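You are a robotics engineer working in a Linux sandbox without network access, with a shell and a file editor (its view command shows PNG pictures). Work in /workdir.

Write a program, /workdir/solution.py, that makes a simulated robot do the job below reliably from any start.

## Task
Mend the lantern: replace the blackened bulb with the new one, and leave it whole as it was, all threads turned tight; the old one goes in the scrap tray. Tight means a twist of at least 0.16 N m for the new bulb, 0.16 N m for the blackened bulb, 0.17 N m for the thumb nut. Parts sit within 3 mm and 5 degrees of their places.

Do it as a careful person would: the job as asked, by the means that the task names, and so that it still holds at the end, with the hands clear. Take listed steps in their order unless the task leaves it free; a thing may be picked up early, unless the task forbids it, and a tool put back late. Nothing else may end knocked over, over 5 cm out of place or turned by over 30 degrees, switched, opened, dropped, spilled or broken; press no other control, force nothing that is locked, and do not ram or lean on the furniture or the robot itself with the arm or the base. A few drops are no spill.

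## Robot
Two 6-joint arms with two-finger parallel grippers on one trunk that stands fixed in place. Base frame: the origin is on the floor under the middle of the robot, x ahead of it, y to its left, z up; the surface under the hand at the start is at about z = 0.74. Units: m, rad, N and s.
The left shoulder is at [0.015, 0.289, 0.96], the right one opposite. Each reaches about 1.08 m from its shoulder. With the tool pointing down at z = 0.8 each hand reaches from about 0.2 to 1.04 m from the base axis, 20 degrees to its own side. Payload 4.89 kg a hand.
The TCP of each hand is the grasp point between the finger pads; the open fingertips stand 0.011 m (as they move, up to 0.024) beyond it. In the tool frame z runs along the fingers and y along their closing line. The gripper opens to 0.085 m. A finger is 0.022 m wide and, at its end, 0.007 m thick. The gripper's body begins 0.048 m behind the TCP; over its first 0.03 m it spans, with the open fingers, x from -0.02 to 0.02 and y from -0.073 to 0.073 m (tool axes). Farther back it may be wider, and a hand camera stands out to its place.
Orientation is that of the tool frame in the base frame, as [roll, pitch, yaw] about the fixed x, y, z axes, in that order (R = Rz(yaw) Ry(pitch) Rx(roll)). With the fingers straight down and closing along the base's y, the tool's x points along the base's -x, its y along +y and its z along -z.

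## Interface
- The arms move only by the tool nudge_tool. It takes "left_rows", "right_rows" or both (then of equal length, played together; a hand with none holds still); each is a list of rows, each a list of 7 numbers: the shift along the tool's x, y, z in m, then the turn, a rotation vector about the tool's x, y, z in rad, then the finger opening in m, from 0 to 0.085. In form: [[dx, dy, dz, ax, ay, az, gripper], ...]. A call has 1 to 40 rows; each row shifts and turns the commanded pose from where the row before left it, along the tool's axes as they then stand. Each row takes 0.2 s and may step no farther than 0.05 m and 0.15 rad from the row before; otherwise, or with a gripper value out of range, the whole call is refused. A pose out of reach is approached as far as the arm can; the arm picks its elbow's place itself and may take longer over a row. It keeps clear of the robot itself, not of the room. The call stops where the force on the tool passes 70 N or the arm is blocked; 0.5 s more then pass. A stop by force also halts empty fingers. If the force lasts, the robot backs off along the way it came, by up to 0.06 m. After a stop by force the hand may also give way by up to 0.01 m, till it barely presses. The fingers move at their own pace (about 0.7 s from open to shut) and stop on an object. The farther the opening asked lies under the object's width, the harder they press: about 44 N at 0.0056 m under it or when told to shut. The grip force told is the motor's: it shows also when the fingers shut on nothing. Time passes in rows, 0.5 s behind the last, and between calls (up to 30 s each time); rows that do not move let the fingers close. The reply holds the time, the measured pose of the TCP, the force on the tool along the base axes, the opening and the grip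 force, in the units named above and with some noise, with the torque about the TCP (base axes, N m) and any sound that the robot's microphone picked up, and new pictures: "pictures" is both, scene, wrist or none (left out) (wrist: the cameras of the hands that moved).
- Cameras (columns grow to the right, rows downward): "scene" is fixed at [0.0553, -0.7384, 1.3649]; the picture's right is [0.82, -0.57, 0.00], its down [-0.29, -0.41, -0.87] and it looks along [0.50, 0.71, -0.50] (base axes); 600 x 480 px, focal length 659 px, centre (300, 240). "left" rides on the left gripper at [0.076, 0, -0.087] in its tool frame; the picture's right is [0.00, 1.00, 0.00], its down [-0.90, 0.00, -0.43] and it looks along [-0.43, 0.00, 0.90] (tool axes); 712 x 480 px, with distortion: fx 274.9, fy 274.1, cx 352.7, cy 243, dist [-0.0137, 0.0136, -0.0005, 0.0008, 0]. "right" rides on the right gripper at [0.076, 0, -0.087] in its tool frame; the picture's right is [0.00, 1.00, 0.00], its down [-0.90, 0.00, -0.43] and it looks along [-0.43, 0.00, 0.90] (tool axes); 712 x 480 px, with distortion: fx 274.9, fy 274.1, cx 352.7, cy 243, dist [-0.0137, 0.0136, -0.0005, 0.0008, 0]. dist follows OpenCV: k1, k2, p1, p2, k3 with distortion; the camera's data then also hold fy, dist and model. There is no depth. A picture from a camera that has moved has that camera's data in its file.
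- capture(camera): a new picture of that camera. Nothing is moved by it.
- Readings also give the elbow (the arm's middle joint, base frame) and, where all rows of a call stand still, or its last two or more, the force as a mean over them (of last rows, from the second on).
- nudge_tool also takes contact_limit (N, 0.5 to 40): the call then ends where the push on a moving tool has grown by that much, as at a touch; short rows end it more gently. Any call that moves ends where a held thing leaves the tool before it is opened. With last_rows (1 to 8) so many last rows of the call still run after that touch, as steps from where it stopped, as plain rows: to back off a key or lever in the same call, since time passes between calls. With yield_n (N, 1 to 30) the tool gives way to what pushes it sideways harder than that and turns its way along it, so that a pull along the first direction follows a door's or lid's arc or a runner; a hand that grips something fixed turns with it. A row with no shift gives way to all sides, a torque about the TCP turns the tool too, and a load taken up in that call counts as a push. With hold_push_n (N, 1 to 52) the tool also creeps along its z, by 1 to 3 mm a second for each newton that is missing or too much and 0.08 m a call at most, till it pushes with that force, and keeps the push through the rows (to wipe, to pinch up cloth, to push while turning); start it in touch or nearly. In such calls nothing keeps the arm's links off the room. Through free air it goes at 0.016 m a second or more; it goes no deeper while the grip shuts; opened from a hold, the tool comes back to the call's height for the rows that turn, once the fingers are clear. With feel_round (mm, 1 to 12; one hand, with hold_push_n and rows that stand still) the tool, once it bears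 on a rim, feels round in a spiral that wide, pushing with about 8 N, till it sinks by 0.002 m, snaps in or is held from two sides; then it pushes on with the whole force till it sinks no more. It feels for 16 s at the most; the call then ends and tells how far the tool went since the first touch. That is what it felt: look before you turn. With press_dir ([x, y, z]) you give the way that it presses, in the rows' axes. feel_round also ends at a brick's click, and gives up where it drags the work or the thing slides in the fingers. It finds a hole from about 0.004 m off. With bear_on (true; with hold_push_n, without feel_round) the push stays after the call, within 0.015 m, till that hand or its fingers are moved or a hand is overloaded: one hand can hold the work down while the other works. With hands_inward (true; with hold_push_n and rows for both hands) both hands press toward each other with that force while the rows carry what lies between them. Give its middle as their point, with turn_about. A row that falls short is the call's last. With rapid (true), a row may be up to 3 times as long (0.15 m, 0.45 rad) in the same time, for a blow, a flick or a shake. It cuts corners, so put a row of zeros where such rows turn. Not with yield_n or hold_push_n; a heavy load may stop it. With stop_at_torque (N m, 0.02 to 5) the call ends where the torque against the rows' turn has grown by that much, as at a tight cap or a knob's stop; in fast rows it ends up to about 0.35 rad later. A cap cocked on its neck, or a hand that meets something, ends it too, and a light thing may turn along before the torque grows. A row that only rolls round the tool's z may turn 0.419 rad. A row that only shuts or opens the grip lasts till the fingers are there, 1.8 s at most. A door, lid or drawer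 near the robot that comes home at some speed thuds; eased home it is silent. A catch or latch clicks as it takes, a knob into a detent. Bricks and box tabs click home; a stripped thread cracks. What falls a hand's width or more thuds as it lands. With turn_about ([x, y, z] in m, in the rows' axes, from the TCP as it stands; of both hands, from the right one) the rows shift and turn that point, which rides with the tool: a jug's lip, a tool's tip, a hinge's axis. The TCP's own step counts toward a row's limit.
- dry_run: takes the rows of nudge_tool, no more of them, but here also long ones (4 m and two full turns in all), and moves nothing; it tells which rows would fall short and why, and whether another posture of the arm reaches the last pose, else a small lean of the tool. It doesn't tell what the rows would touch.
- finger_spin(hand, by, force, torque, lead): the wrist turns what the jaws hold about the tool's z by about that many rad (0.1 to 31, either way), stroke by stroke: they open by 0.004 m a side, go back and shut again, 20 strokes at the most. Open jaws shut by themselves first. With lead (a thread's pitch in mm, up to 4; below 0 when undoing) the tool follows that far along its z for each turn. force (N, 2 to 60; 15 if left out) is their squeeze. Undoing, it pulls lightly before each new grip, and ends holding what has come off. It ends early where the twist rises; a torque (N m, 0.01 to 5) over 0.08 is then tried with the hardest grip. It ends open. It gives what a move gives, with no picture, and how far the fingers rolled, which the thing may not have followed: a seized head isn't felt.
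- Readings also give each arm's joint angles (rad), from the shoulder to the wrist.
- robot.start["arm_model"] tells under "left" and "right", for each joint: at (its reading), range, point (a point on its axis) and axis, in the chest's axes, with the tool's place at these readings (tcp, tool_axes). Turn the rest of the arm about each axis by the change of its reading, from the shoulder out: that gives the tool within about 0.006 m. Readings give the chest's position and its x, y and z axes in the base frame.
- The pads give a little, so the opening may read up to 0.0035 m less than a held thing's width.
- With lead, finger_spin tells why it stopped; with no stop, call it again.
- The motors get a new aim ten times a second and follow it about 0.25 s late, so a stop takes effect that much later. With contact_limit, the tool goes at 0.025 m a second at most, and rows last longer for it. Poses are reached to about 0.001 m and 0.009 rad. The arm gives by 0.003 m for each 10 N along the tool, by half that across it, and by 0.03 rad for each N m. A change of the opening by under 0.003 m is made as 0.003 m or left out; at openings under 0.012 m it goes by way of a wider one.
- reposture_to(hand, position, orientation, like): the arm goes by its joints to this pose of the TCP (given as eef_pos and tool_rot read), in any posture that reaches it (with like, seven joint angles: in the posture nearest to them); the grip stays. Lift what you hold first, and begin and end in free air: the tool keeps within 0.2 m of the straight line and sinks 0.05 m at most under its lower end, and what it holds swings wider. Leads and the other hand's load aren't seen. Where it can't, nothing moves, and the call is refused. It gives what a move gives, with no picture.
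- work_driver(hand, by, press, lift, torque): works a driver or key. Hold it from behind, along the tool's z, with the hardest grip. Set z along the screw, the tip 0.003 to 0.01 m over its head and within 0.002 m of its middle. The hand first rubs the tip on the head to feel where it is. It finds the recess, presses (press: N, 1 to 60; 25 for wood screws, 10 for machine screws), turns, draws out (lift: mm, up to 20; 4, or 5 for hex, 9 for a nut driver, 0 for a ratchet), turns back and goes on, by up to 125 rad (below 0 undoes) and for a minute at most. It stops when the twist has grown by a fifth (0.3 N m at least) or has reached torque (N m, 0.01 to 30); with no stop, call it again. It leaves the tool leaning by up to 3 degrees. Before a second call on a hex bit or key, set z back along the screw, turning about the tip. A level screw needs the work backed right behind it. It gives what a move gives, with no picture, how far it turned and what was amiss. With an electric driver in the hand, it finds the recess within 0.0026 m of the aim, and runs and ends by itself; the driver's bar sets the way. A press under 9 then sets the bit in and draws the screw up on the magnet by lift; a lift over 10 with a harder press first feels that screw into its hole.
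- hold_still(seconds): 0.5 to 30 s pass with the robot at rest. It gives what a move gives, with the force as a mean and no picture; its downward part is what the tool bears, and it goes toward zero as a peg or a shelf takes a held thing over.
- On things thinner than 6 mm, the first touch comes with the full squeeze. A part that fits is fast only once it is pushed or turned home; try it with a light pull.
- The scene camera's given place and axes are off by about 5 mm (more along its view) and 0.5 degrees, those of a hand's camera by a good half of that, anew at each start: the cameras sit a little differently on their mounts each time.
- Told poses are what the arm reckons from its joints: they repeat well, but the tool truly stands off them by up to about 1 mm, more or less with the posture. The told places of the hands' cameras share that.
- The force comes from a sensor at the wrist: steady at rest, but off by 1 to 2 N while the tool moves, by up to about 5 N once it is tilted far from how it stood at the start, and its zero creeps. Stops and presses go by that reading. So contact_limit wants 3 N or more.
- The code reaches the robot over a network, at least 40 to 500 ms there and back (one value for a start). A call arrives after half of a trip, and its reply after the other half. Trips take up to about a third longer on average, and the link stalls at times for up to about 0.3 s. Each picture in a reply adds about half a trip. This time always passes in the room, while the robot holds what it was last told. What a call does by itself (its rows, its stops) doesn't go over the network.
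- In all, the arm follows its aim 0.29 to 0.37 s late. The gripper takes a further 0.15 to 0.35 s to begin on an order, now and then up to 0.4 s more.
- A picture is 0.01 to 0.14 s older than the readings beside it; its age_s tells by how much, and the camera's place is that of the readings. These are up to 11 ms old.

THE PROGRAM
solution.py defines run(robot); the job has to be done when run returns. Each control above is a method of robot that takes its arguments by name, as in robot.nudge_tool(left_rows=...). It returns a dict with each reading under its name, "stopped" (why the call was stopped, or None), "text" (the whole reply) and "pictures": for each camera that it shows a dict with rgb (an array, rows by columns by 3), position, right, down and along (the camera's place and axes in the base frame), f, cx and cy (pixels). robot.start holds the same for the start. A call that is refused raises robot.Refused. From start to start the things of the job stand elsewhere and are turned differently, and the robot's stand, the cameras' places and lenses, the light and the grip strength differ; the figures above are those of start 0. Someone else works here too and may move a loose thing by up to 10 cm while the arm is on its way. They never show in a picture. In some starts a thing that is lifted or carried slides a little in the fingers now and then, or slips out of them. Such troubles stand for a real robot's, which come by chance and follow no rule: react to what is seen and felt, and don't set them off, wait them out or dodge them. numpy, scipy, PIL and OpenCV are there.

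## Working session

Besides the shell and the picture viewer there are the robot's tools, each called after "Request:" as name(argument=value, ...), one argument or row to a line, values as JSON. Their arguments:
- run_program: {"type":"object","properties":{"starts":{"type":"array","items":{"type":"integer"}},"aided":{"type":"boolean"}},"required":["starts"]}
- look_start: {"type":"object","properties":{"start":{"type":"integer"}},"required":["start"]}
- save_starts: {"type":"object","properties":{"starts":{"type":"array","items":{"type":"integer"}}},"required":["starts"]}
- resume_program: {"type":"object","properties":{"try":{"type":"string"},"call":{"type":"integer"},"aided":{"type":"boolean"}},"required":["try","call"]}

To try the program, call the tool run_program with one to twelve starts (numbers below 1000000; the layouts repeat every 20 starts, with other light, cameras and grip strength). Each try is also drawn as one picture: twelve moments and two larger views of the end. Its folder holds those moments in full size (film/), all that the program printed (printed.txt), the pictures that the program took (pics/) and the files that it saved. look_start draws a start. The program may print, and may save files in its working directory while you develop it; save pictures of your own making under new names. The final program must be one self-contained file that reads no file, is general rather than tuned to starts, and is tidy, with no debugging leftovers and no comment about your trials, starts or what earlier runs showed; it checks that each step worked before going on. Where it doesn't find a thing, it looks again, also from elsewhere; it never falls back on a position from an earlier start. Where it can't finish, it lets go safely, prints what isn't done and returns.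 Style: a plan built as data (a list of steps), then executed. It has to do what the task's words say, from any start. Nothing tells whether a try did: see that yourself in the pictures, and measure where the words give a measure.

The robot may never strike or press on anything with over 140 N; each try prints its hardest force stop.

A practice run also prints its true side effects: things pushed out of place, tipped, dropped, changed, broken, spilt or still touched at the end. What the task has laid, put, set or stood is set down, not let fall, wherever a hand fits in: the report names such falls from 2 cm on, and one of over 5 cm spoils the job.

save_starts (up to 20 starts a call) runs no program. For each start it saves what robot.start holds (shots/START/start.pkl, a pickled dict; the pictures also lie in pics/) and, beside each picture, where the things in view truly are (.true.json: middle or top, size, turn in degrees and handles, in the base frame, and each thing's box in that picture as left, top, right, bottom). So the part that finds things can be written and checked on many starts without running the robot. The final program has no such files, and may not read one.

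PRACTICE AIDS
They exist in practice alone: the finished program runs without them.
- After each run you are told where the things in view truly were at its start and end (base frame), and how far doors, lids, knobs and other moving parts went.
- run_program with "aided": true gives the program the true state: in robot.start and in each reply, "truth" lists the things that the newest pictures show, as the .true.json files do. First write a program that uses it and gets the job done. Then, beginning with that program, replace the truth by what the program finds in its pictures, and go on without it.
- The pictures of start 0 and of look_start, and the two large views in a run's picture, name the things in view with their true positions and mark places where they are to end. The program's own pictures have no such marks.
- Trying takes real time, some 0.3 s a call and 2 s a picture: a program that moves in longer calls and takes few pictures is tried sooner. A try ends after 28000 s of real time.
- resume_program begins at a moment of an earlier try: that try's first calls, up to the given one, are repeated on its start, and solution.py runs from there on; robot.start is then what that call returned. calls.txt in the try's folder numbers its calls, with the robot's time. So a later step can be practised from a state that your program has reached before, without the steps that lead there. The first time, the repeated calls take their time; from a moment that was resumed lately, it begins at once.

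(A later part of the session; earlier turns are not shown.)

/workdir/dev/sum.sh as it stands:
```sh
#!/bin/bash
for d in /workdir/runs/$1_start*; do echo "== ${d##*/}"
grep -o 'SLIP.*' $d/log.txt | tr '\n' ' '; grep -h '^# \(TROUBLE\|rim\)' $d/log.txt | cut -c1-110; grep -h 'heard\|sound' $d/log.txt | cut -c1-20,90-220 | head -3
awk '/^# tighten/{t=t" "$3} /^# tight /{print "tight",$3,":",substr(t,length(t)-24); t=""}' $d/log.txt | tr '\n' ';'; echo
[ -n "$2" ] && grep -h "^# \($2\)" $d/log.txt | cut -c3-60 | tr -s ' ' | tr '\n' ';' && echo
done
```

Request:
run_program(
  starts=[60,62,63,66,67,72,73,74,75,76,77,78],
  aided=true,
)

```text
start 60: the program ran to its end; ended at 1039 s after 549 calls; force stops 0; side effects: none; picture: runs/015_start60/film.png
truly, at the start (base frame, m): caged glass middle [0.563, -0.06, 0.824], turned -90.0 degrees; new bulb middle [0.392, -0.011, 0.781], turned -73.0 degrees; thumb nut middle [0.563, 0.002, 0.782], turned -90.0 degrees; thumb nut middle [0.563, -0.122, 0.782], turned -90.0 degrees; blackened bulb middle [0.563, -0.06, 0.807], turned -90.0 degrees; scrap tray top [0.528, -0.23, 0.744], turned 90.0 degrees; socket lid middle [0.672, 0.245, 0.794], turned to -0.0 degrees (shut 0.0, open 115.0); green bus bar middle [0.588, -0.355, 0.747], turned 0.0 degrees; cartridge fuse middle [0.733, -0.41, 0.76], turned -90.0 degrees; brown bus bar middle [0.588, -0.395, 0.747], turned 0.0 degrees; green sample socket middle [0.668, 0.245, 0.768], turned -90.0 degrees; blue bus bar middle [0.588, -0.435, 0.747], turned 0.0 degrees; fuse block middle [0.733, -0.41, 0.747], turned -90.0 degrees; scrap tray middle [0.528, -0.23, 0.757], turned -90.0 degrees; strip gland middle [0.528, -0.487, 0.752], turned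 -180.0 degrees; brown mailer right inner wall middle [0.493, 0.267, 0.741], turned to 0.0 degrees (shut 90.0, open 0.0)
truly, at the end (base frame, m): caged glass middle [0.563, -0.06, 0.824], turned -90.0 degrees; new bulb middle [0.563, -0.06, 0.807], turned 177.0 degrees; thumb nut middle [0.563, 0.002, 0.782], turned -66.0 degrees; thumb nut middle [0.563, -0.122, 0.782], turned -46.0 degrees; blackened bulb middle [0.524, -0.23, 0.781], turned 84.0 degrees; scrap tray top [0.528, -0.23, 0.744], turned 90.0 degrees; bulb holder middle [0.401, -0.039, 0.75], turned -73.0 degrees; socket lid middle [0.672, 0.245, 0.794], turned to -0.0 degrees (shut 0.0, open 115.0); scrap tray middle [0.528, -0.23, 0.757], turned -90.0 degrees; brown mailer right back ear middle [0.58, 0.356, 0.741], turned to 0.0 degrees (shut 90.0, open 0.0); brown mailer right outer wall middle [0.493, 0.342, 0.741], turned to -0.0 degrees (shut 90.0, open 0.0); brown mailer right wall top middle [0.493, 0.304, 0.741], turned to 0.0 degrees (shut 90.0, open 0.0); brown mailer back wall middle [0.581, 0.47, 0.741], turned to -0.0 degrees (shut 90.0, open 0.0); brown mailer middle [0.493, 0.47, 0.741], turned -90.0 degrees; brown mailer right lid wing middle [0.668, 0.363, 0.741], turned to 0.0 degrees (shut 90.0, open 0.0); brown mailer right inner wall middle [0.493, 0.267, 0.741], turned to 0.0 degrees (shut 90.0, open 0.0)
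truly, parts that move: socket lid turns from 0 (shut) to 115 (open) degrees: -0 at the start, -0 to -0 on the way, -0 at the end; brown mailer right inner wall turns from 90 (shut) to 0 (open) degrees: 0 at the start, 0 to 0 on the way, 0 at the end; brown mailer right back ear turns from 90 (shut) to 0 (open) degrees: 0 at the start, 0 to 0 on the way, 0 at the end; brown mailer right outer wall turns from 90 (shut) to 0 (open) degrees: -0 at the start, -0 to -0 on the way, -0 at the end; brown mailer right wall top turns from 90 (shut) to 0 (open) degrees: 0 at the start, 0 to 0 on the way, 0 at the end; brown mailer back wall turns from 90 (shut) to 0 (open) degrees: -0 at the start, -0 to -0 on the way, -0 at the end; brown mailer right lid wing turns from 90 (shut) to 0 (open) degrees: 0 at the start, 0 to 0 on the way, 0 at the end; brown mailer right front ear turns from 90 (shut) to 0 (open) degrees: -0 at the start, -0 to -0 on the way, -0 at the end
Trying to put the blackened bulb in the tray: the blackened bulb is not in the tray
Trying to put the blackened bulb in the tray: the blackened bulb is not in the tray
Trying to put the blackened bulb in the tray: the blackened bulb is not in the tray
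The lantern is mended.

start 62: the program ran to its end; ended at 1060 s after 594 calls; force stops 0; side effects: none; picture: runs/015_start62/film.png
truly, at the start (base frame, m): caged glass middle [0.663, 0.04, 0.824], turned -90.0 degrees; new bulb middle [0.567, 0.17, 0.781], turned -95.0 degrees; thumb nut middle [0.663, 0.102, 0.782], turned -90.0 degrees; thumb nut middle [0.663, -0.022, 0.782], turned -90.0 degrees; blackened bulb middle [0.663, 0.04, 0.807], turned -90.0 degrees; scrap tray top [0.648, -0.106, 0.744], turned 84.0 degrees; bulb holder middle [0.565, 0.14, 0.75], turned -95.0 degrees; brown mailer right inner wall middle [0.593, 0.367, 0.741], turned to 0.0 degrees (shut 90.0, open 0.0); socket lid middle [0.772, 0.345, 0.794], turned to -0.0 degrees (shut 0.0, open 115.0); brown mailer right wall top middle [0.593, 0.404, 0.741], turned to 0.0 degrees (shut 90.0, open 0.0); green sample socket middle [0.768, 0.345, 0.768], turned -90.0 degrees; brown mailer right outer wall middle [0.593, 0.442, 0.741], turned to -0.0 degrees (shut 90.0, open 0.0); brown mailer right front ear middle [0.506, 0.456, 0.741], turned to -0.0 degrees (shut 90.0, open 0.0); brown mailer right back ear middle [0.68, 0.456, 0.741], turned to 0.0 degrees (shut 90.0, open 0.0); scrap tray middle [0.648, -0.106, 0.757], turned -96.0 degrees; green bus bar middle [0.688, -0.255, 0.747], turned 0.0 degrees
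truly, at the end (base frame, m): caged glass middle [0.664, 0.04, 0.824], turned -90.0 degrees; new bulb middle [0.663, 0.04, 0.807], turned 153.0 degrees; thumb nut middle [0.663, 0.102, 0.782], turned -65.0 degrees; thumb nut middle [0.663, -0.022, 0.782], turned -46.0 degrees; blackened bulb middle [0.644, -0.105, 0.781], turned 78.0 degrees; scrap tray top [0.648, -0.106, 0.744], turned 84.0 degrees; bulb holder middle [0.565, 0.14, 0.75], turned -95.0 degrees; scrap tray middle [0.648, -0.106, 0.757], turned -96.0 degrees; strip gland middle [0.628, -0.387, 0.752], turned -180.0 degrees; terminal block middle [0.623, -0.465, 0.747], turned -90.0 degrees; rocker switch middle [0.623, -0.52, 0.753], turned -90.0 degrees; blue bus bar middle [0.688, -0.335, 0.747], turned 0.0 degrees; brown bus bar middle [0.688, -0.295, 0.747], turned 0.0 degrees; strip base middle [0.718, -0.535, 0.769], turned -90.0 degrees; green bus bar middle [0.688, -0.255, 0.747], turned 0.0 degrees; lantern leaflet middle [0.937, 0.02, 0.873], turned -87.0 degrees
truly, parts that move: brown mailer right inner wall turns from 90 (shut) to 0 (open) degrees: 0 at the start, 0 to 0 on the way, 0 at the end; socket lid turns from 0 (shut) to 115 (open) degrees: -0 at the start, -0 to -0 on the way, -0 at the end; brown mailer right wall top turns from 90 (shut) to 0 (open) degrees: 0 at the start, 0 to 0 on the way, 0 at the end; brown mailer right outer wall turns from 90 (shut) to 0 (open) degrees: -0 at the start, -0 to -0 on the way, -0 at the end; brown mailer right front ear turns from 90 (shut) to 0 (open) degrees: -0 at the start, -0 to -0 on the way, -0 at the end; brown mailer right back ear turns from 90 (shut) to 0 (open) degrees: 0 at the start, 0 to 0 on the way, 0 at the end; brown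 mailer front wall turns from 90 (shut) to 0 (open) degrees: 0 at the start, 0 to 0 on the way, 0 at the end; brown mailer right lid wing turns from 90 (shut) to 0 (open) degrees: 0 at the start, 0 to 0 on the way, 0 at the end
Trying to put the cage on: stopped in row 3 (left hand): the held thing left the tool; the commanded pose is now the measured one
Trying to put the cage on: the cage does not go down over the studs
The lantern is mended.

start 63: the program ran to its end; ended at 1018 s after 546 calls; force stops 0; side effects: none; picture: runs/015_start63/film.png
truly, at the start (base frame, m): caged glass middle [0.613, -0.06, 0.824], turned -90.0 degrees; new bulb middle [0.479, 0.028, 0.781], turned -80.0 degrees; thumb nut middle [0.613, 0.002, 0.782], turned -90.0 degrees; thumb nut middle [0.613, -0.122, 0.782], turned -90.0 degrees; blackened bulb middle [0.613, -0.06, 0.807], turned -90.0 degrees; scrap tray top [0.578, -0.23, 0.744], turned 90.0 degrees; green bus bar middle [0.638, -0.355, 0.747], turned 0.0 degrees; brown bus bar middle [0.638, -0.395, 0.747], turned 0.0 degrees; scrap tray middle [0.578, -0.23, 0.757], turned -90.0 degrees; blue bus bar middle [0.638, -0.435, 0.747], turned 0.0 degrees; cartridge fuse middle [0.783, -0.41, 0.76], turned -90.0 degrees; brown mailer right inner wall middle [0.543, 0.267, 0.741], turned to 0.0 degrees (shut 90.0, open 0.0); fuse block middle [0.783, -0.41, 0.747], turned -90.0 degrees; socket lid middle [0.722, 0.245, 0.794], turned to -0.0 degrees (shut 0.0, open 115.0); brown mailer right wall top middle [0.543, 0.304, 0.741], turned to 0.0 degrees (shut 90.0, open 0.0); strip gland middle [0.578, -0.487, 0.752], turned -180.0 degrees
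truly, at the end (base frame, m): caged glass middle [0.612, -0.06, 0.824], turned -90.0 degrees; new bulb middle [0.613, -0.06, 0.807], turned 173.0 degrees; thumb nut middle [0.613, 0.002, 0.782], turned -53.0 degrees; thumb nut middle [0.613, -0.122, 0.782], turned -56.0 degrees; blackened bulb middle [0.573, -0.231, 0.781], turned 84.0 degrees; scrap tray top [0.578, -0.23, 0.744], turned 90.0 degrees; bulb holder middle [0.484, -0.002, 0.75], turned -80.0 degrees; scrap tray middle [0.578, -0.23, 0.757], turned -90.0 degrees; brown mailer right outer wall middle [0.543, 0.342, 0.741], turned to -0.0 degrees (shut 90.0, open 0.0); brown mailer middle [0.543, 0.47, 0.741], turned -90.0 degrees; brown mailer right back ear middle [0.63, 0.356, 0.741], turned to 0.0 degrees (shut 90.0, open 0.0); brown mailer right wall top middle [0.543, 0.304, 0.741], turned to 0.0 degrees (shut 90.0, open 0.0); brown mailer right front ear middle [0.456, 0.356, 0.741], turned to -0.0 degrees (shut 90.0, open 0.0); brown mailer back wall middle [0.631, 0.47, 0.741], turned to -0.0 degrees (shut 90.0, open 0.0); brown mailer front wall middle [0.455, 0.47, 0.741], turned to 0.0 degrees (shut 90.0, open 0.0); socket lid middle [0.722, 0.245, 0.794], turned to -0.0 degrees (shut 0.0, open 115.0)
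truly, parts that move: brown mailer right inner wall turns from 90 (shut) to 0 (open) degrees: 0 at the start, 0 to 0 on the way, 0 at the end; socket lid turns from 0 (shut) to 115 (open) degrees: -0 at the start, -0 to -0 on the way, -0 at the end; brown mailer right wall top turns from 90 (shut) to 0 (open) degrees: 0 at the start, 0 to 0 on the way, 0 at the end; brown mailer right outer wall turns from 90 (shut) to 0 (open) degrees: -0 at the start, -0 to -0 on the way, -0 at the end; brown mailer right back ear turns from 90 (shut) to 0 (open) degrees: 0 at the start, 0 to 0 on the way, 0 at the end; brown mailer right front ear turns from 90 (shut) to 0 (open) degrees: -0 at the start, -0 to -0 on the way, -0 at the end; brown mailer back wall turns from 90 (shut) to 0 (open) degrees: -0 at the start, -0 to -0 on the way, -0 at the end; brown mailer front wall turns from 90 (shut) to 0 (open) degrees: 0 at the start, 0 to 0 on the way, 0 at the end
Trying to screw the right nut on: the nut is not where it was
The lantern is mended.

start 66: the program ran to its end; ended at 1180 s after 522 calls; force stops 0; side effects: none; picture: runs/015_start66/film.png
truly, at the start (base frame, m): caged glass middle [0.613, 0.04, 0.824], turned -90.0 degrees; new bulb middle [0.465, 0.1, 0.781], turned -57.0 degrees; thumb nut middle [0.613, 0.102, 0.782], turned -90.0 degrees; thumb nut middle [0.613, -0.022, 0.782], turned -90.0 degrees; blackened bulb middle [0.613, 0.04, 0.807], turned -90.0 degrees; scrap tray top [0.578, -0.13, 0.744], turned 90.0 degrees; socket lid middle [0.722, 0.345, 0.794], turned to -0.0 degrees (shut 0.0, open 115.0); green bus bar middle [0.638, -0.255, 0.747], turned 0.0 degrees; brown mailer right inner wall middle [0.543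, 0.367, 0.741], turned to 0.0 degrees (shut 90.0, open 0.0); scrap tray middle [0.578, -0.13, 0.757], turned -90.0 degrees; green sample socket middle [0.718, 0.345, 0.768], turned -90.0 degrees; brown bus bar middle [0.638, -0.295, 0.747], turned 0.0 degrees; brown mailer right wall top middle [0.543, 0.404, 0.741], turned to 0.0 degrees (shut 90.0, open 0.0); blue bus bar middle [0.638, -0.335, 0.747], turned 0.0 degrees; bulb holder middle [0.481, 0.075, 0.75], turned -57.0 degrees; strip gland middle [0.578, -0.387, 0.752], turned -180.0 degrees
truly, at the end (base frame, m): caged glass middle [0.614, 0.041, 0.824], turned -90.0 degrees; new bulb middle [0.613, 0.04, 0.807], turned 177.0 degrees; thumb nut middle [0.613, 0.102, 0.782], turned -65.0 degrees; thumb nut middle [0.613, -0.022, 0.782], turned -32.0 degrees; blackened bulb middle [0.573, -0.13, 0.781], turned 85.0 degrees; scrap tray top [0.578, -0.13, 0.744], turned 90.0 degrees; bulb holder middle [0.481, 0.075, 0.75], turned -57.0 degrees; strip gland middle [0.578, -0.387, 0.752], turned -180.0 degrees; terminal block middle [0.573, -0.465, 0.747], turned -90.0 degrees; scrap tray middle [0.578, -0.13, 0.757], turned -90.0 degrees; rocker switch middle [0.573, -0.52, 0.753], turned -90.0 degrees; blue bus bar middle [0.638, -0.335, 0.747], turned 0.0 degrees; strip base middle [0.668, -0.535, 0.769], turned -90.0 degrees; brown bus bar middle [0.638, -0.295, 0.747], turned 0.0 degrees; green bus bar middle [0.638, -0.255, 0.747], turned 0.0 degrees; strip hood middle [0.783, -0.535, 0.759], turned -90.0 degrees
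truly, parts that move: socket lid turns from 0 (shut) to 115 (open) degrees: -0 at the start, -0 to -0 on the way, -0 at the end; brown mailer right inner wall turns from 90 (shut) to 0 (open) degrees: 0 at the start, 0 to 0 on the way, 0 at the end; brown mailer right wall top turns from 90 (shut) to 0 (open) degrees: 0 at the start, 0 to 0 on the way, 0 at the end; brown mailer right outer wall turns from 90 (shut) to 0 (open) degrees: -0 at the start, -0 to -0 on the way, -0 at the end; brown mailer right back ear turns from 90 (shut) to 0 (open) degrees: 0 at the start, 0 to 0 on the way, 0 at the end; brown mailer right front ear turns from 90 (shut) to 0 (open) degrees: -0 at the start, -0 to -0 on the way, -0 at the end; brown mailer right lid wing turns from 90 (shut) to 0 (open) degrees: 0 at the start, 0 to 0 on the way, 0 at the end
The lantern is mended.

start 67: the program ran to its end; ended at 1003 s after 516 calls; force stops 0; side effects: none; picture: runs/015_start67/film.png
truly, at the start (base frame, m): caged glass middle [0.563, 0.09, 0.824], turned -90.0 degrees; new bulb middle [0.466, 0.097, 0.781], turned -102.0 degrees; thumb nut middle [0.563, 0.152, 0.782], turned -90.0 degrees; thumb nut middle [0.563, 0.028, 0.782], turned -90.0 degrees; blackened bulb middle [0.563, 0.09, 0.807], turned -90.0 degrees; scrap tray top [0.6, -0.062, 0.744], turned -80.0 degrees; socket lid middle [0.672, 0.395, 0.794], turned to -0.0 degrees (shut 0.0, open 115.0); cartridge fuse middle [0.733, -0.26, 0.76], turned -90.0 degrees; green sample socket middle [0.668, 0.395, 0.768], turned -90.0 degrees; fuse block middle [0.733, -0.26, 0.747], turned -90.0 degrees; brown bus bar middle [0.588, -0.245, 0.747], turned 0.0 degrees; blue bus bar middle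 [0.588, -0.285, 0.747], turned 0.0 degrees; green bus bar middle [0.588, -0.205, 0.747], turned 0.0 degrees; brown mailer right lid wing middle [0.668, 0.512, 0.741], turned to 0.0 degrees (shut 90.0, open 0.0); strip gland middle [0.528, -0.337, 0.752], turned -180.0 degrees; brown mailer right back ear middle [0.58, 0.506, 0.741], turned to 0.0 degrees (shut 90.0, open 0.0)
truly, at the end (base frame, m): caged glass middle [0.562, 0.091, 0.824], turned -90.0 degrees; new bulb middle [0.563, 0.09, 0.807], turned 131.0 degrees; thumb nut middle [0.563, 0.152, 0.782], turned -64.0 degrees; thumb nut middle [0.563, 0.028, 0.782], turned -60.0 degrees; blackened bulb middle [0.593, -0.061, 0.781], turned 85.0 degrees; scrap tray top [0.6, -0.062, 0.744], turned -80.0 degrees; bulb holder middle [0.459, 0.068, 0.75], turned -102.0 degrees; strip gland middle [0.528, -0.337, 0.752], turned -180.0 degrees; terminal block middle [0.523, -0.415, 0.747], turned -90.0 degrees; rocker switch middle [0.523, -0.47, 0.753], turned -90.0 degrees; blue bus bar middle [0.588, -0.285, 0.747], turned 0.0 degrees; scrap tray middle [0.6, -0.062, 0.757], turned 100.0 degrees; strip base middle [0.618, -0.485, 0.769], turned -90.0 degrees; brown bus bar middle [0.588, -0.245, 0.747], turned 0.0 degrees; strip hood middle [0.733, -0.485, 0.759], turned -90.0 degrees; green bus bar middle [0.588, -0.205, 0.747], turned 0.0 degrees
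truly, parts that move: socket lid turns from 0 (shut) to 115 (open) degrees: -0 at the start, -0 to -0 on the way, -0 at the end; brown mailer right lid wing turns from 90 (shut) to 0 (open) degrees: 0 at the start, 0 to 0 on the way, 0 at the end; brown mailer right back ear turns from 90 (shut) to 0 (open) degrees: 0 at the start, 0 to 0 on the way, 0 at the end; brown mailer right inner wall turns from 90 (shut) to 0 (open) degrees: 0 at the start, 0 to 0 on the way, 0 at the end; brown mailer right wall top turns from 90 (shut) to 0 (open) degrees: 0 at the start, 0 to 0 on the way, 0 at the end; brown mailer right outer wall turns from 90 (shut) to 0 (open) degrees: -0 at the start, -0 to -0 on the way, -0 at the end; brown mailer lid turns from 90 (shut) to 0 (open) degrees: -0 at the start, -0 to -0 on the way, -0 at the end; brown mailer right front ear turns from 90 (shut) to 0 (open) degrees: -0 at the start, -0 to -0 on the way, -0 at the end
The lantern is mended.

start 72: the program ran to its end; ended at 1068 s after 553 calls; force stops 0; side effects: none; picture: runs/015_start72/film.png
truly, at the start (base frame, m): caged glass middle [0.663, -0.01, 0.824], turned -90.0 degrees; new bulb middle [0.504, 0.033, 0.781], turned -83.0 degrees; thumb nut middle [0.663, 0.052, 0.782], turned -90.0 degrees; thumb nut middle [0.663, -0.072, 0.782], turned -90.0 degrees; blackened bulb middle [0.663, -0.01, 0.807], turned -90.0 degrees; scrap tray top [0.628, -0.18, 0.744], turned 90.0 degrees; brown mailer right inner wall middle [0.593, 0.317, 0.741], turned to 0.0 degrees (shut 90.0, open 0.0); brown mailer right wall top middle [0.593, 0.354, 0.741], turned to 0.0 degrees (shut 90.0, open 0.0); brown mailer right front ear middle [0.506, 0.406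, 0.741], turned to -0.0 degrees (shut 90.0, open 0.0); brown mailer right outer wall middle [0.593, 0.392, 0.741], turned to -0.0 degrees (shut 90.0, open 0.0); socket lid middle [0.772, 0.295, 0.794], turned to -0.0 degrees (shut 0.0, open 115.0); brown bus bar middle [0.688, -0.345, 0.747], turned 0.0 degrees; strip gland middle [0.628, -0.437, 0.752], turned -180.0 degrees; blue bus bar middle [0.688, -0.385, 0.747], turned 0.0 degrees; bulb holder middle [0.508, 0.004, 0.75], turned -83.0 degrees; green bus bar middle [0.688, -0.305, 0.747], turned 0.0 degrees
truly, at the end (base frame, m): caged glass middle [0.663, -0.01, 0.824], turned -90.0 degrees; new bulb middle [0.663, -0.01, 0.807], turned 169.0 degrees; thumb nut middle [0.663, 0.052, 0.782], turned -53.0 degrees; thumb nut middle [0.663, -0.072, 0.782], turned -30.0 degrees; blackened bulb middle [0.628, -0.176, 0.781], turned 83.0 degrees; scrap tray top [0.628, -0.18, 0.744], turned 90.0 degrees; bulb holder middle [0.508, 0.004, 0.75], turned -83.0 degrees; scrap tray middle [0.628, -0.18, 0.757], turned -90.0 degrees; brown mailer right outer wall middle [0.593, 0.392, 0.741], turned to -0.0 degrees (shut 90.0, open 0.0); brown mailer right front ear middle [0.506, 0.406, 0.741], turned to -0.0 degrees (shut 90.0, open 0.0); brown mailer right wall top middle [0.593, 0.354, 0.741], turned to 0.0 degrees (shut 90.0, open 0.0); brown mailer right inner wall middle [0.593, 0.317, 0.741], turned to 0.0 degrees (shut 90.0, open 0.0); brown mailer right back ear middle [0.68, 0.406, 0.741], turned to 0.0 degrees (shut 90.0, open 0.0); brown mailer middle [0.593, 0.52, 0.741], turned -90.0 degrees; brown mailer front wall middle [0.505, 0.52, 0.741], turned to 0.0 degrees (shut 90.0, open 0.0); socket lid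 middle [0.772, 0.295, 0.794], turned to -0.0 degrees (shut 0.0, open 115.0)
truly, parts that move: brown mailer right inner wall turns from 90 (shut) to 0 (open) degrees: 0 at the start, 0 to 0 on the way, 0 at the end; brown mailer right wall top turns from 90 (shut) to 0 (open) degrees: 0 at the start, 0 to 0 on the way, 0 at the end; brown mailer right front ear turns from 90 (shut) to 0 (open) degrees: -0 at the start, -0 to -0 on the way, -0 at the end; brown mailer right outer wall turns from 90 (shut) to 0 (open) degrees: -0 at the start, -0 to -0 on the way, -0 at the end; socket lid turns from 0 (shut) to 115 (open) degrees: -0 at the start, -0 to -0 on the way, -0 at the end; brown mailer right back ear turns from 90 (shut) to 0 (open) degrees: 0 at the start, 0 to 0 on the way, 0 at the end; brown mailer front wall turns from 90 (shut) to 0 (open) degrees: 0 at the start, 0 to 0 on the way, 0 at the end; brown mailer right lid wing turns from 90 (shut) to 0 (open) degrees: 0 at the start, 0 to 0 on the way, 0 at the end
Trying to put the blackened bulb in the tray: the blackened bulb is not in the tray
Trying to put the blackened bulb in the tray: the blackened bulb is not in the tray
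Trying to put the blackened bulb in the tray: the blackened bulb is not in the tray
The lantern is mended.

start 73: the program ran to its end; ended at 1042 s after 521 calls; force stops 0; side effects: none; picture: runs/015_start73/film.png
truly, at the start (base frame, m): caged glass middle [0.563, 0.04, 0.824], turned -90.0 degrees; new bulb middle [0.386, 0.05, 0.781], turned -99.0 degrees; thumb nut middle [0.563, 0.102, 0.782], turned -90.0 degrees; thumb nut middle [0.563, -0.022, 0.782], turned -90.0 degrees; blackened bulb middle [0.563, 0.04, 0.807], turned -90.0 degrees; scrap tray top [0.528, -0.13, 0.744], turned 90.0 degrees; socket lid middle [0.672, 0.345, 0.794], turned to -0.0 degrees (shut 0.0, open 115.0); scrap tray middle [0.528, -0.13, 0.757], turned -90.0 degrees; green sample socket middle [0.668, 0.345, 0.768], turned -90.0 degrees; green bus bar middle [0.588, -0.255, 0.747], turned 0.0 degrees; brown bus bar middle [0.588, -0.295, 0.747], turned 0.0 degrees; brown mailer right inner wall middle [0.493, 0.367, 0.741], turned to 0.0 degrees (shut 90.0, open 0.0); brown mailer right wall top middle [0.493, 0.404, 0.741], turned to 0.0 degrees (shut 90.0, open 0.0); blue bus bar middle [0.588, -0.335, 0.747], turned 0.0 degrees; brown mailer right back ear middle [0.58, 0.456, 0.741], turned to 0.0 degrees (shut 90.0, open 0.0); brown mailer right outer wall middle [0.493, 0.442, 0.741], turned to -0.0 degrees (shut 90.0, open 0.0)
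truly, at the end (base frame, m): caged glass middle [0.562, 0.041, 0.824], turned -90.0 degrees; new bulb middle [0.563, 0.04, 0.807], turned 125.0 degrees; thumb nut middle [0.563, 0.102, 0.782], turned -1.0 degrees; thumb nut middle [0.563, -0.022, 0.782], turned -46.0 degrees; blackened bulb middle [0.522, -0.13, 0.781], turned 83.0 degrees; scrap tray top [0.528, -0.13, 0.744], turned 90.0 degrees; bulb holder middle [0.381, 0.02, 0.75], turned -99.0 degrees; strip gland middle [0.528, -0.387, 0.752], turned -180.0 degrees; scrap tray middle [0.528, -0.13, 0.757], turned -90.0 degrees; blue bus bar middle [0.588, -0.335, 0.747], turned 0.0 degrees; terminal block middle [0.523, -0.465, 0.747], turned -90.0 degrees; brown bus bar middle [0.588, -0.295, 0.747], turned 0.0 degrees; rocker switch middle [0.523, -0.52, 0.753], turned -90.0 degrees; green bus bar middle [0.588, -0.255, 0.747], turned 0.0 degrees; strip base middle [0.618, -0.535, 0.769], turned -90.0 degrees; cartridge fuse middle [0.733, -0.31, 0.76], turned -90.0 degrees
truly, parts that move: socket lid turns from 0 (shut) to 115 (open) degrees: -0 at the start, -0 to -0 on the way, -0 at the end; brown mailer right inner wall turns from 90 (shut) to 0 (open) degrees: 0 at the start, 0 to 0 on the way, 0 at the end; brown mailer right wall top turns from 90 (shut) to 0 (open) degrees: 0 at the start, 0 to 0 on the way, 0 at the end; brown mailer right back ear turns from 90 (shut) to 0 (open) degrees: 0 at the start, 0 to 0 on the way, 0 at the end; brown mailer right outer wall turns from 90 (shut) to 0 (open) degrees: -0 at the start, -0 to -0 on the way, -0 at the end; brown mailer right lid wing turns from 90 (shut) to 0 (open) degrees: 0 at the start, 0 to 0 on the way, 0 at the end; brown mailer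 right front ear turns from 90 (shut) to 0 (open) degrees: -0 at the start, -0 to -0 on the way, -0 at the end
The lantern is mended.

start 74: the program ran to its end; ended at 1049 s after 529 calls; force stops 0; side effects: none; picture: runs/015_start74/film.png
truly, at the start (base frame, m): caged glass middle [0.663, -0.06, 0.824], turned -90.0 degrees; new bulb middle [0.534, 0.011, 0.781], turned -100.0 degrees; thumb nut middle [0.663, 0.002, 0.782], turned -90.0 degrees; thumb nut middle [0.663, -0.122, 0.782], turned -90.0 degrees; blackened bulb middle [0.663, -0.06, 0.807], turned -90.0 degrees; scrap tray top [0.628, -0.23, 0.744], turned 90.0 degrees; brown mailer right inner wall middle [0.593, 0.267, 0.741], turned to 0.0 degrees (shut 90.0, open 0.0); brown mailer right wall top middle [0.593, 0.304, 0.741], turned to 0.0 degrees (shut 90.0, open 0.0); brown mailer right front ear middle [0.506, 0.356, 0.741], turned to -0.0 degrees (shut 90.0, open 0.0); brown mailer right outer wall middle [0.593, 0.342, 0.741], turned to -0.0 degrees (shut 90.0, open 0.0); socket lid middle [0.772, 0.245, 0.794], turned to -0.0 degrees (shut 0.0, open 115.0); bulb holder middle [0.529, -0.018, 0.75], turned -100.0 degrees; brown mailer right back ear middle [0.68, 0.356, 0.741], turned to 0.0 degrees (shut 90.0, open 0.0); green sample socket middle [0.768, 0.245, 0.768], turned -90.0 degrees; scrap tray middle [0.628, -0.23, 0.757], turned -90.0 degrees; brown mailer front wall middle [0.505, 0.47, 0.741], turned to 0.0 degrees (shut 90.0, open 0.0)
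truly, at the end (base frame, m): caged glass middle [0.663, -0.06, 0.824], turned -90.0 degrees; new bulb middle [0.663, -0.06, 0.807], turned 134.0 degrees; thumb nut middle [0.663, 0.002, 0.782], turned -58.0 degrees; thumb nut middle [0.663, -0.122, 0.782], turned -42.0 degrees; blackened bulb middle [0.624, -0.231, 0.781], turned 83.0 degrees; scrap tray top [0.628, -0.23, 0.744], turned 90.0 degrees; bulb holder middle [0.529, -0.018, 0.75], turned -100.0 degrees; scrap tray middle [0.628, -0.23, 0.757], turned -90.0 degrees; brown mailer right front ear middle [0.506, 0.356, 0.741], turned to -0.0 degrees (shut 90.0, open 0.0); brown mailer right outer wall middle [0.593, 0.342, 0.741], turned to -0.0 degrees (shut 90.0, open 0.0); brown mailer middle [0.593, 0.47, 0.741], turned -90.0 degrees; brown mailer front wall middle [0.505, 0.47, 0.741], turned to 0.0 degrees (shut 90.0, open 0.0); brown mailer right wall top middle [0.593, 0.304, 0.741], turned to 0.0 degrees (shut 90.0, open 0.0); brown mailer right inner wall middle [0.593, 0.267, 0.741], turned to 0.0 degrees (shut 90.0, open 0.0); brown mailer right back ear middle [0.68, 0.356, 0.741], turned to 0.0 degrees (shut 90.0, open 0.0); brown mailer back wall middle [0.682, 0.47, 0.741], turned to -0.0 degrees (shut 90.0, open 0.0)
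truly, parts that move: brown mailer right inner wall turns from 90 (shut) to 0 (open) degrees: 0 at the start, 0 to 0 on the way, 0 at the end; brown mailer right wall top turns from 90 (shut) to 0 (open) degrees: 0 at the start, 0 to 0 on the way, 0 at the end; brown mailer right front ear turns from 90 (shut) to 0 (open) degrees: -0 at the start, -0 to -0 on the way, -0 at the end; brown mailer right outer wall turns from 90 (shut) to 0 (open) degrees: -0 at the start, -0 to -0 on the way, -0 at the end; socket lid turns from 0 (shut) to 115 (open) degrees: -0 at the start, -0 to -0 on the way, -0 at the end; brown mailer right back ear turns from 90 (shut) to 0 (open) degrees: 0 at the start, 0 to 0 on the way, 0 at the end; brown mailer front wall turns from 90 (shut) to 0 (open) degrees: 0 at the start, 0 to 0 on the way, 0 at the end; brown mailer back wall turns from 90 (shut) to 0 (open) degrees: -0 at the start, -0 to -0 on the way, -0 at the end
Trying to put the blackened bulb in the tray: the blackened bulb is not in the tray
Trying to put the blackened bulb in the tray: the blackened bulb is not in the tray
Trying to put the blackened bulb in the tray: the blackened bulb is not in the tray
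The lantern is mended.

start 75: the program ran to its end; ended at 1156 s after 559 calls; force stops 0; side effects: none; picture: runs/015_start75/film.png
truly, at the start (base frame, m): caged glass middle [0.613, -0.06, 0.824], turned -90.0 degrees; new bulb middle [0.468, -0.117, 0.781], turned -103.0 degrees; thumb nut middle [0.613, 0.002, 0.782], turned -90.0 degrees; thumb nut middle [0.613, -0.122, 0.782], turned -90.0 degrees; blackened bulb middle [0.613, -0.06, 0.807], turned -90.0 degrees; scrap tray top [0.578, -0.23, 0.744], turned 90.0 degrees; socket lid middle [0.722, 0.245, 0.794], turned to -0.0 degrees (shut 0.0, open 115.0); green sample socket middle [0.718, 0.245, 0.768], turned -90.0 degrees; scrap tray middle [0.578, -0.23, 0.757], turned -90.0 degrees; green bus bar middle [0.638, -0.355, 0.747], turned 0.0 degrees; brown bus bar middle [0.638, -0.395, 0.747], turned 0.0 degrees; brown mailer right inner wall middle [0.543, 0.267, 0.741], turned to 0.0 degrees (shut 90.0, open 0.0); blue bus bar middle [0.638, -0.435, 0.747], turned 0.0 degrees; brown mailer right back ear middle [0.63, 0.356, 0.741], turned to 0.0 degrees (shut 90.0, open 0.0); brown mailer right lid wing middle [0.718, 0.362, 0.741], turned to 0.0 degrees (shut 90.0, open 0.0); brown mailer right wall top middle [0.543, 0.304, 0.741], turned to 0.0 degrees (shut 90.0, open 0.0)
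truly, at the end (base frame, m): caged glass middle [0.613, -0.059, 0.824], turned -91.0 degrees; new bulb middle [0.613, -0.06, 0.807], turned 115.0 degrees; thumb nut middle [0.613, 0.002, 0.782], turned -5.0 degrees; thumb nut middle [0.613, -0.122, 0.782], turned -59.0 degrees; blackened bulb middle [0.573, -0.23, 0.781], turned 83.0 degrees; scrap tray top [0.578, -0.23, 0.744], turned 90.0 degrees; bulb holder middle [0.461, -0.146, 0.75], turned -103.0 degrees; scrap tray middle [0.578, -0.23, 0.757], turned -90.0 degrees; brown mailer right outer wall middle [0.543, 0.342, 0.741], turned to -0.0 degrees (shut 90.0, open 0.0); brown mailer middle [0.543, 0.47, 0.741], turned -90.0 degrees; brown mailer right back ear middle [0.63, 0.356, 0.741], turned to 0.0 degrees (shut 90.0, open 0.0); brown mailer right wall top middle [0.543, 0.304, 0.741], turned to 0.0 degrees (shut 90.0, open 0.0); brown mailer right front ear middle [0.456, 0.356, 0.741], turned to -0.0 degrees (shut 90.0, open 0.0); brown mailer back wall middle [0.632, 0.47, 0.741], turned to -0.0 degrees (shut 90.0, open 0.0); brown mailer front wall middle [0.455, 0.47, 0.741], turned to 0.0 degrees (shut 90.0, open 0.0); socket lid middle [0.722, 0.245, 0.794], turned to -0.0 degrees (shut 0.0, open 115.0)
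truly, parts that move: socket lid turns from 0 (shut) to 115 (open) degrees: -0 at the start, -0 to -0 on the way, -0 at the end; brown mailer right inner wall turns from 90 (shut) to 0 (open) degrees: 0 at the start, 0 to 0 on the way, 0 at the end; brown mailer right back ear turns from 90 (shut) to 0 (open) degrees: 0 at the start, 0 to 0 on the way, 0 at the end; brown mailer right lid wing turns from 90 (shut) to 0 (open) degrees: 0 at the start, 0 to 0 on the way, 0 at the end; brown mailer right wall top turns from 90 (shut) to 0 (open) degrees: 0 at the start, 0 to 0 on the way, 0 at the end; brown mailer right outer wall turns from 90 (shut) to 0 (open) degrees: -0 at the start, -0 to -0 on the way, -0 at the end; brown mailer right front ear turns from 90 (shut) to 0 (open) degrees: -0 at the start, -0 to -0 on the way, -0 at the end; brown mailer back wall turns from 90 (shut) to 0 (open) degrees: -0 at the start, -0 to -0 on the way, -0 at the end
Trying to screw the right nut on: the nut slid in the fingers
The lantern is mended.

start 76: the program ran to its end; ended at 1110 s after 514 calls; force stops 0; side effects: none; picture: runs/015_start76/film.png
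truly, at the start (base frame, m): caged glass middle [0.563, -0.06, 0.824], turned -90.0 degrees; new bulb middle [0.445, 0.01, 0.781], turned -120.0 degrees; thumb nut middle [0.563, 0.002, 0.782], turned -90.0 degrees; thumb nut middle [0.563, -0.122, 0.782], turned -90.0 degrees; blackened bulb middle [0.563, -0.06, 0.807], turned -90.0 degrees; scrap tray top [0.528, -0.23, 0.744], turned 90.0 degrees; socket lid middle [0.672, 0.245, 0.794], turned to -0.0 degrees (shut 0.0, open 115.0); green sample socket middle [0.668, 0.245, 0.768], turned -90.0 degrees; brown mailer right lid wing middle [0.668, 0.362, 0.741], turned to 0.0 degrees (shut 90.0, open 0.0); brown mailer right back ear middle [0.58, 0.356, 0.741], turned to 0.0 degrees (shut 90.0, open 0.0); green bus bar middle [0.588, -0.355, 0.747], turned 0.0 degrees; brown bus bar middle [0.588, -0.395, 0.747], turned 0.0 degrees; brown mailer right inner wall middle [0.493, 0.267, 0.741], turned to 0.0 degrees (shut 90.0, open 0.0); lantern leaflet middle [0.793, -0.033, 0.873], turned -70.0 degrees; scrap tray middle [0.528, -0.23, 0.757], turned -90.0 degrees; blue bus bar middle [0.588, -0.435, 0.747], turned 0.0 degrees
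truly, at the end (base frame, m): caged glass middle [0.563, -0.06, 0.824], turned -90.0 degrees; new bulb middle [0.563, -0.06, 0.807], turned 117.0 degrees; thumb nut middle [0.563, 0.002, 0.782], turned -52.0 degrees; thumb nut middle [0.563, -0.122, 0.782], turned -36.0 degrees; blackened bulb middle [0.524, -0.23, 0.781], turned 70.0 degrees; scrap tray top [0.528, -0.23, 0.744], turned 90.0 degrees; bulb holder middle [0.43, -0.016, 0.75], turned -120.0 degrees; socket lid middle [0.672, 0.245, 0.794], turned to -0.0 degrees (shut 0.0, open 115.0); scrap tray middle [0.528, -0.23, 0.757], turned -90.0 degrees; brown mailer right back ear middle [0.58, 0.356, 0.741], turned to 0.0 degrees (shut 90.0, open 0.0); brown mailer right outer wall middle [0.493, 0.342, 0.741], turned to -0.0 degrees (shut 90.0, open 0.0); brown mailer back wall middle [0.582, 0.47, 0.741], turned to -0.0 degrees (shut 90.0, open 0.0); brown mailer right wall top middle [0.493, 0.304, 0.741], turned to 0.0 degrees (shut 90.0, open 0.0); brown mailer middle [0.493, 0.47, 0.741], turned -90.0 degrees; brown mailer right lid wing middle [0.668, 0.362, 0.741], turned to 0.0 degrees (shut 90.0, open 0.0); brown mailer right inner wall middle [0.493, 0.267, 0.741], turned to 0.0 degrees (shut 90.0, open 0.0)
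truly, parts that move: socket lid turns from 0 (shut) to 115 (open) degrees: -0 at the start, -0 to -0 on the way, -0 at the end; brown mailer right lid wing turns from 90 (shut) to 0 (open) degrees: 0 at the start, 0 to 0 on the way, 0 at the end; brown mailer right back ear turns from 90 (shut) to 0 (open) degrees: 0 at the start, 0 to 0 on the way, 0 at the end; brown mailer right inner wall turns from 90 (shut) to 0 (open) degrees: 0 at the start, 0 to 0 on the way, 0 at the end; brown mailer right outer wall turns from 90 (shut) to 0 (open) degrees: -0 at the start, -0 to -0 on the way, -0 at the end; brown mailer back wall turns from 90 (shut) to 0 (open) degrees: -0 at the start, -0 to -0 on the way, -0 at the end; brown mailer right wall top turns from 90 (shut) to 0 (open) degrees: 0 at the start, 0 to 0 on the way, 0 at the end; brown mailer right front ear turns from 90 (shut) to 0 (open) degrees: -0 at the start, -0 to -0 on the way, -0 at the end
Trying to put the blackened bulb in the tray: the blackened bulb is not in the tray
The lantern is mended.

start 77: the program ran to its end; ended at 975 s after 493 calls; force stops 0; side effects: none; picture: runs/015_start77/film.png
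truly, at the start (base frame, m): caged glass middle [0.613, 0.09, 0.824], turned -90.0 degrees; new bulb middle [0.491, 0.205, 0.781], turned -111.0 degrees; thumb nut middle [0.613, 0.152, 0.782], turned -90.0 degrees; thumb nut middle [0.613, 0.028, 0.782], turned -90.0 degrees; blackened bulb middle [0.613, 0.09, 0.807], turned -90.0 degrees; scrap tray top [0.578, -0.08, 0.744], turned 90.0 degrees; socket lid middle [0.722, 0.395, 0.794], turned to -0.0 degrees (shut 0.0, open 115.0); green sample socket middle [0.718, 0.395, 0.768], turned -90.0 degrees; brown mailer right inner wall middle [0.543, 0.417, 0.741], turned to 0.0 degrees (shut 90.0, open 0.0); scrap tray middle [0.578, -0.08, 0.757], turned -90.0 degrees; brown mailer right wall top middle [0.543, 0.454, 0.741], turned to 0.0 degrees (shut 90.0, open 0.0); brown mailer right back ear middle [0.63, 0.506, 0.741], turned to 0.0 degrees (shut 90.0, open 0.0); green bus bar middle [0.638, -0.205, 0.747], turned 0.0 degrees; brown mailer right outer wall middle [0.543, 0.492, 0.741], turned to -0.0 degrees (shut 90.0, open 0.0); brown bus bar middle [0.638, -0.245, 0.747], turned 0.0 degrees; brown mailer right lid wing middle [0.718, 0.512, 0.741], turned to 0.0 degrees (shut 90.0, open 0.0)
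truly, at the end (base frame, m): caged glass middle [0.613, 0.09, 0.824], turned -90.0 degrees; new bulb middle [0.613, 0.09, 0.807], turned 138.0 degrees; thumb nut middle [0.613, 0.152, 0.782], turned -4.0 degrees; thumb nut middle [0.613, 0.028, 0.782], turned -49.0 degrees; blackened bulb middle [0.573, -0.08, 0.781], turned 84.0 degrees; scrap tray top [0.578, -0.08, 0.744], turned 90.0 degrees; bulb holder middle [0.48, 0.177, 0.75], turned -111.0 degrees; lantern leaflet middle [0.78, 0.091, 0.873], turned -94.0 degrees; strip gland middle [0.578, -0.337, 0.752], turned -180.0 degrees; scrap tray middle [0.578, -0.08, 0.757], turned -90.0 degrees; terminal block middle [0.573, -0.415, 0.747], turned -90.0 degrees; rocker switch middle [0.573, -0.47, 0.753], turned -90.0 degrees; blue bus bar middle [0.638, -0.285, 0.747], turned 0.0 degrees; brown bus bar middle [0.638, -0.245, 0.747], turned 0.0 degrees; green bus bar middle [0.638, -0.205, 0.747], turned 0.0 degrees; strip base middle [0.668, -0.485, 0.769], turned -90.0 degrees
truly, parts that move: socket lid turns from 0 (shut) to 115 (open) degrees: -0 at the start, -0 to -0 on the way, -0 at the end; brown mailer right inner wall turns from 90 (shut) to 0 (open) degrees: 0 at the start, 0 to 0 on the way, 0 at the end; brown mailer right wall top turns from 90 (shut) to 0 (open) degrees: 0 at the start, 0 to 0 on the way, 0 at the end; brown mailer right back ear turns from 90 (shut) to 0 (open) degrees: 0 at the start, 0 to 0 on the way, 0 at the end; brown mailer right outer wall turns from 90 (shut) to 0 (open) degrees: -0 at the start, -0 to -0 on the way, -0 at the end; brown mailer right lid wing turns from 90 (shut) to 0 (open) degrees: 0 at the start, 0 to 0 on the way, 0 at the end; brown mailer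 right front ear turns from 90 (shut) to 0 (open) degrees: -0 at the start, -0 to -0 on the way, -0 at the end
The lantern is mended.

start 78: the program ran to its end; ended at 1099 s after 561 calls; force stops 0; side effects: none; picture: runs/015_start78/film.png
truly, at the start (base frame, m): caged glass middle [0.563, -0.01, 0.824], turned -90.0 degrees; new bulb middle [0.467, 0.02, 0.781], turned -111.0 degrees; thumb nut middle [0.563, 0.052, 0.782], turned -90.0 degrees; thumb nut middle [0.563, -0.072, 0.782], turned -90.0 degrees; blackened bulb middle [0.563, -0.01, 0.807], turned -90.0 degrees; scrap tray top [0.528, -0.18, 0.744], turned 90.0 degrees; brown bus bar middle [0.588, -0.345, 0.747], turned 0.0 degrees; green bus bar middle [0.588, -0.305, 0.747], turned 0.0 degrees; blue bus bar middle [0.588, -0.385, 0.747], turned 0.0 degrees; strip gland middle [0.528, -0.437, 0.752], turned -180.0 degrees; socket lid middle [0.672, 0.295, 0.794], turned to -0.0 degrees (shut 0.0, open 115.0); cartridge fuse middle [0.733, -0.36, 0.76], turned -90.0 degrees; fuse block middle [0.733, -0.36, 0.747], turned -90.0 degrees; scrap tray middle [0.528, -0.18, 0.757], turned -90.0 degrees; green sample socket middle [0.668, 0.295, 0.768], turned -90.0 degrees; brown mailer right inner wall middle [0.493, 0.317, 0.741], turned to 0.0 degrees (shut 90.0, open 0.0)
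truly, at the end (base frame, m): caged glass middle [0.562, -0.01, 0.824], turned -90.0 degrees; new bulb middle [0.563, -0.01, 0.807], turned 122.0 degrees; thumb nut middle [0.563, 0.052, 0.782], turned -149.0 degrees; thumb nut middle [0.563, -0.072, 0.782], turned -152.0 degrees; blackened bulb middle [0.523, -0.178, 0.781], turned 84.0 degrees; scrap tray top [0.528, -0.18, 0.744], turned 90.0 degrees; scrap tray middle [0.528, -0.18, 0.757], turned -90.0 degrees; bulb holder middle [0.456, -0.007, 0.75], turned -111.0 degrees; lantern leaflet middle [0.829, -0.008, 0.873], turned -96.0 degrees; green bus bar middle [0.588, -0.305, 0.747], turned 0.0 degrees; brown bus bar middle [0.588, -0.345, 0.747], turned 0.0 degrees; socket lid middle [0.672, 0.295, 0.794], turned to -0.0 degrees (shut 0.0, open 115.0); blue bus bar middle [0.588, -0.385, 0.747], turned 0.0 degrees; cartridge fuse middle [0.733, -0.36, 0.76], turned -90.0 degrees; fuse block middle [0.733, -0.36, 0.747], turned -90.0 degrees; green sample socket middle [0.668, 0.295, 0.768], turned -90.0 degrees
truly, parts that move: socket lid turns from 0 (shut) to 115 (open) degrees: -0 at the start, -0 to -0 on the way, -0 at the end; brown mailer right inner wall turns from 90 (shut) to 0 (open) degrees: 0 at the start, 0 to 0 on the way, 0 at the end; brown mailer right back ear turns from 90 (shut) to 0 (open) degrees: 0 at the start, 0 to 0 on the way, 0 at the end; brown mailer right wall top turns from 90 (shut) to 0 (open) degrees: 0 at the start, 0 to 0 on the way, 0 at the end; brown mailer right outer wall turns from 90 (shut) to 0 (open) degrees: -0 at the start, -0 to -0 on the way, -0 at the end; brown mailer right lid wing turns from 90 (shut) to 0 (open) degrees: 0 at the start, 0 to 0 on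 the way, 0 at the end; brown mailer right front ear turns from 90 (shut) to 0 (open) degrees: -0 at the start, -0 to -0 on the way, -0 at the end; brown mailer back wall turns from 90 (shut) to 0 (open) degrees: -0 at the start, -0 to -0 on the way, -0 at the end
Trying to take the left nut off: stopped in row 3 (right hand): the held thing left the tool; the commanded pose is now the measured one
Trying to screw the right nut on: stopped in row 5 (right hand): the held thing left the tool; the commanded pose is now the measured one
Trying to screw the right nut on: the nut slid in the fingers
Trying to screw the right nut on: the jaws did not close on the thumb nut
Trying to screw the right nut on: the jaws did not close on the thumb nut
Trying to screw the right nut on: the jaws did not close on the thumb nut
Not done: screw the right nut on; draw the hand clear
```

```bash
cd /workdir; dev/sum.sh 015 | cut -c1-330
```

```text
== 015_start60
# TROUBLE the blackened bulb is not in the tray
# TROUBLE the blackened bulb is not in the tray
# TROUBLE the blackened bulb is not in the tray
tight 0.0 :  0.27 0.27 0.28 0.29 0.29;tight -0.0002 :  0.06 0.14 0.26 0.43 0.46;tight -0.0002 :  0.34 0.3;
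== 015_start62
SLIP[ 0.6 -0.3 66.9]->[ 1.1 -0.5 73.3],tilt0->0 SLIP[ 0.7  0.4 66.7]->[-0.3  0.2 69.4],tilt0->0 # TROUBLE stopped in row 3 (left hand): the held thing left the tool; the commanded pose is now the measured o
# rim [ 0.4878 -0.2994 10.3   ]
# TROUBLE the cage does not go down over the studs
tight -0.0007 : 5 0.05 0.06 0.05 1.2 1.12;tight -0.0002 : 0.14 -0.02 0.16 0.44 0.46;tight -0.0001 :  0.37 0.33;
== 015_start63
# TROUBLE the nut is not where it was
tight 0.0 :  0.26 0.27 0.28 0.31 0.32;tight -0.0001 : 6 0.2 0.21 0.26 0.33 0.32;tight -0.0002 : .01 0.0 0.0 0.02 0.39 0.4;
== 015_start66
tight -0.0006 :  0.04 0.05 0.04 1.52 1.25;tight -0.0004 :  0.03 0.16 0.39 0.4;tight -0.0001 :  0.26 0.32 0.28 0.33 0.31;
== 015_start67
tight -0.0006 :  0.05 0.06 0.06 0.89 0.83;tight -0.0004 :  0.03 0.26 0.22 0.45 0.45;tight -0.0003 :  0.34 0.22 0.32 0.32;
== 015_start72
# TROUBLE the blackened bulb is not in the tray
# TROUBLE the blackened bulb is not in the tray
# TROUBLE the blackened bulb is not in the tray
tight 0.0 : 2 0.17 0.22 0.21 0.3 0.29;tight -0.0001 :  0.34 0.34;tight -0.0001 : 0 0.03 0.24 0.2 0.29 0.29;
== 015_start73
tight 0.0001 : 9 0.24 0.26 0.27 0.3 0.31;tight -0.0002 :  0.08 -0.06 0.22 0.32 0.4;tight -0.0002 :  0.33 0.31;
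== 015_start74
# TROUBLE the blackened bulb is not in the tray
# TROUBLE the blackened bulb is not in the tray
# TROUBLE the blackened bulb is not in the tray
tight -0.0 :  1.29 1.25;tight -0.0001 :  0.36 0.33;tight -0.0002 : 11 0.15 0.04 0.17 0.4 0.4;
== 015_start75
SLIP[ 0.1 -0.1 67.7]->[ 0.5  0.1 71.2],tilt0->0 SLIP[-0.6 -0.6 67.7]->[-0.9 -0.2 73.2],tilt0->0 SLIP[ 1.2 -0.  19.6]->[ 1.2  0.2 17. ],tilt1->0 SLIP[ 1.2  0.2 17. ]->[ 0.7 -0.4 11.3],tilt0->0 # TROUBLE the nut slid in the fingers
tight -0.0006 : 5 0.04 0.04 0.02 1.32 1.5;tight -0.0002 : 9 0.12 0.0 0.21 0.37 0.36;tight -0.0002 :  0.22 0.44 0.45;
== 015_start76
SLIP[-0.1  0.1 66.9]->[-0.4 -0.2 70.9],tilt0->1 # TROUBLE the blackened bulb is not in the tray
tight -0.0001 :  0.3 0.3;tight -0.0001 :  0.22 0.27 0.23 0.28 0.34;tight -0.0001 :  0.25 0.28 0.21 0.33 0.33;
== 015_start77
tight 0.0 :  0.3 0.31;tight -0.0002 :  0.16 0.06 0.06 0.34 0.42;tight -0.0001 :  0.39 0.35;
== 015_start78
SLIP[-0.8  0.3 19.7]->[-0.6  0.1 23.2],tilt180->179 # TROUBLE stopped in row 3 (right hand): the held thing left the tool; the commanded pose is now the measured 
# TROUBLE stopped in row 5 (right hand): the held thing left the tool; the commanded pose is now the measured 
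# TROUBLE the nut slid in the fingers
# TROUBLE the jaws did not close on the thumb nut
# TROUBLE the jaws did not close on the thumb nut
# TROUBLE the jaws did not close on the thumb nut
94 t208 nud  562.7,5 thing left the tool; the comman heard: thud n(648,93,755,-139,122)
tight -0.0007 : 2 0.01 0.02 0.03 1.6 1.55;tight -0.0002 :  0.35 0.32;
```

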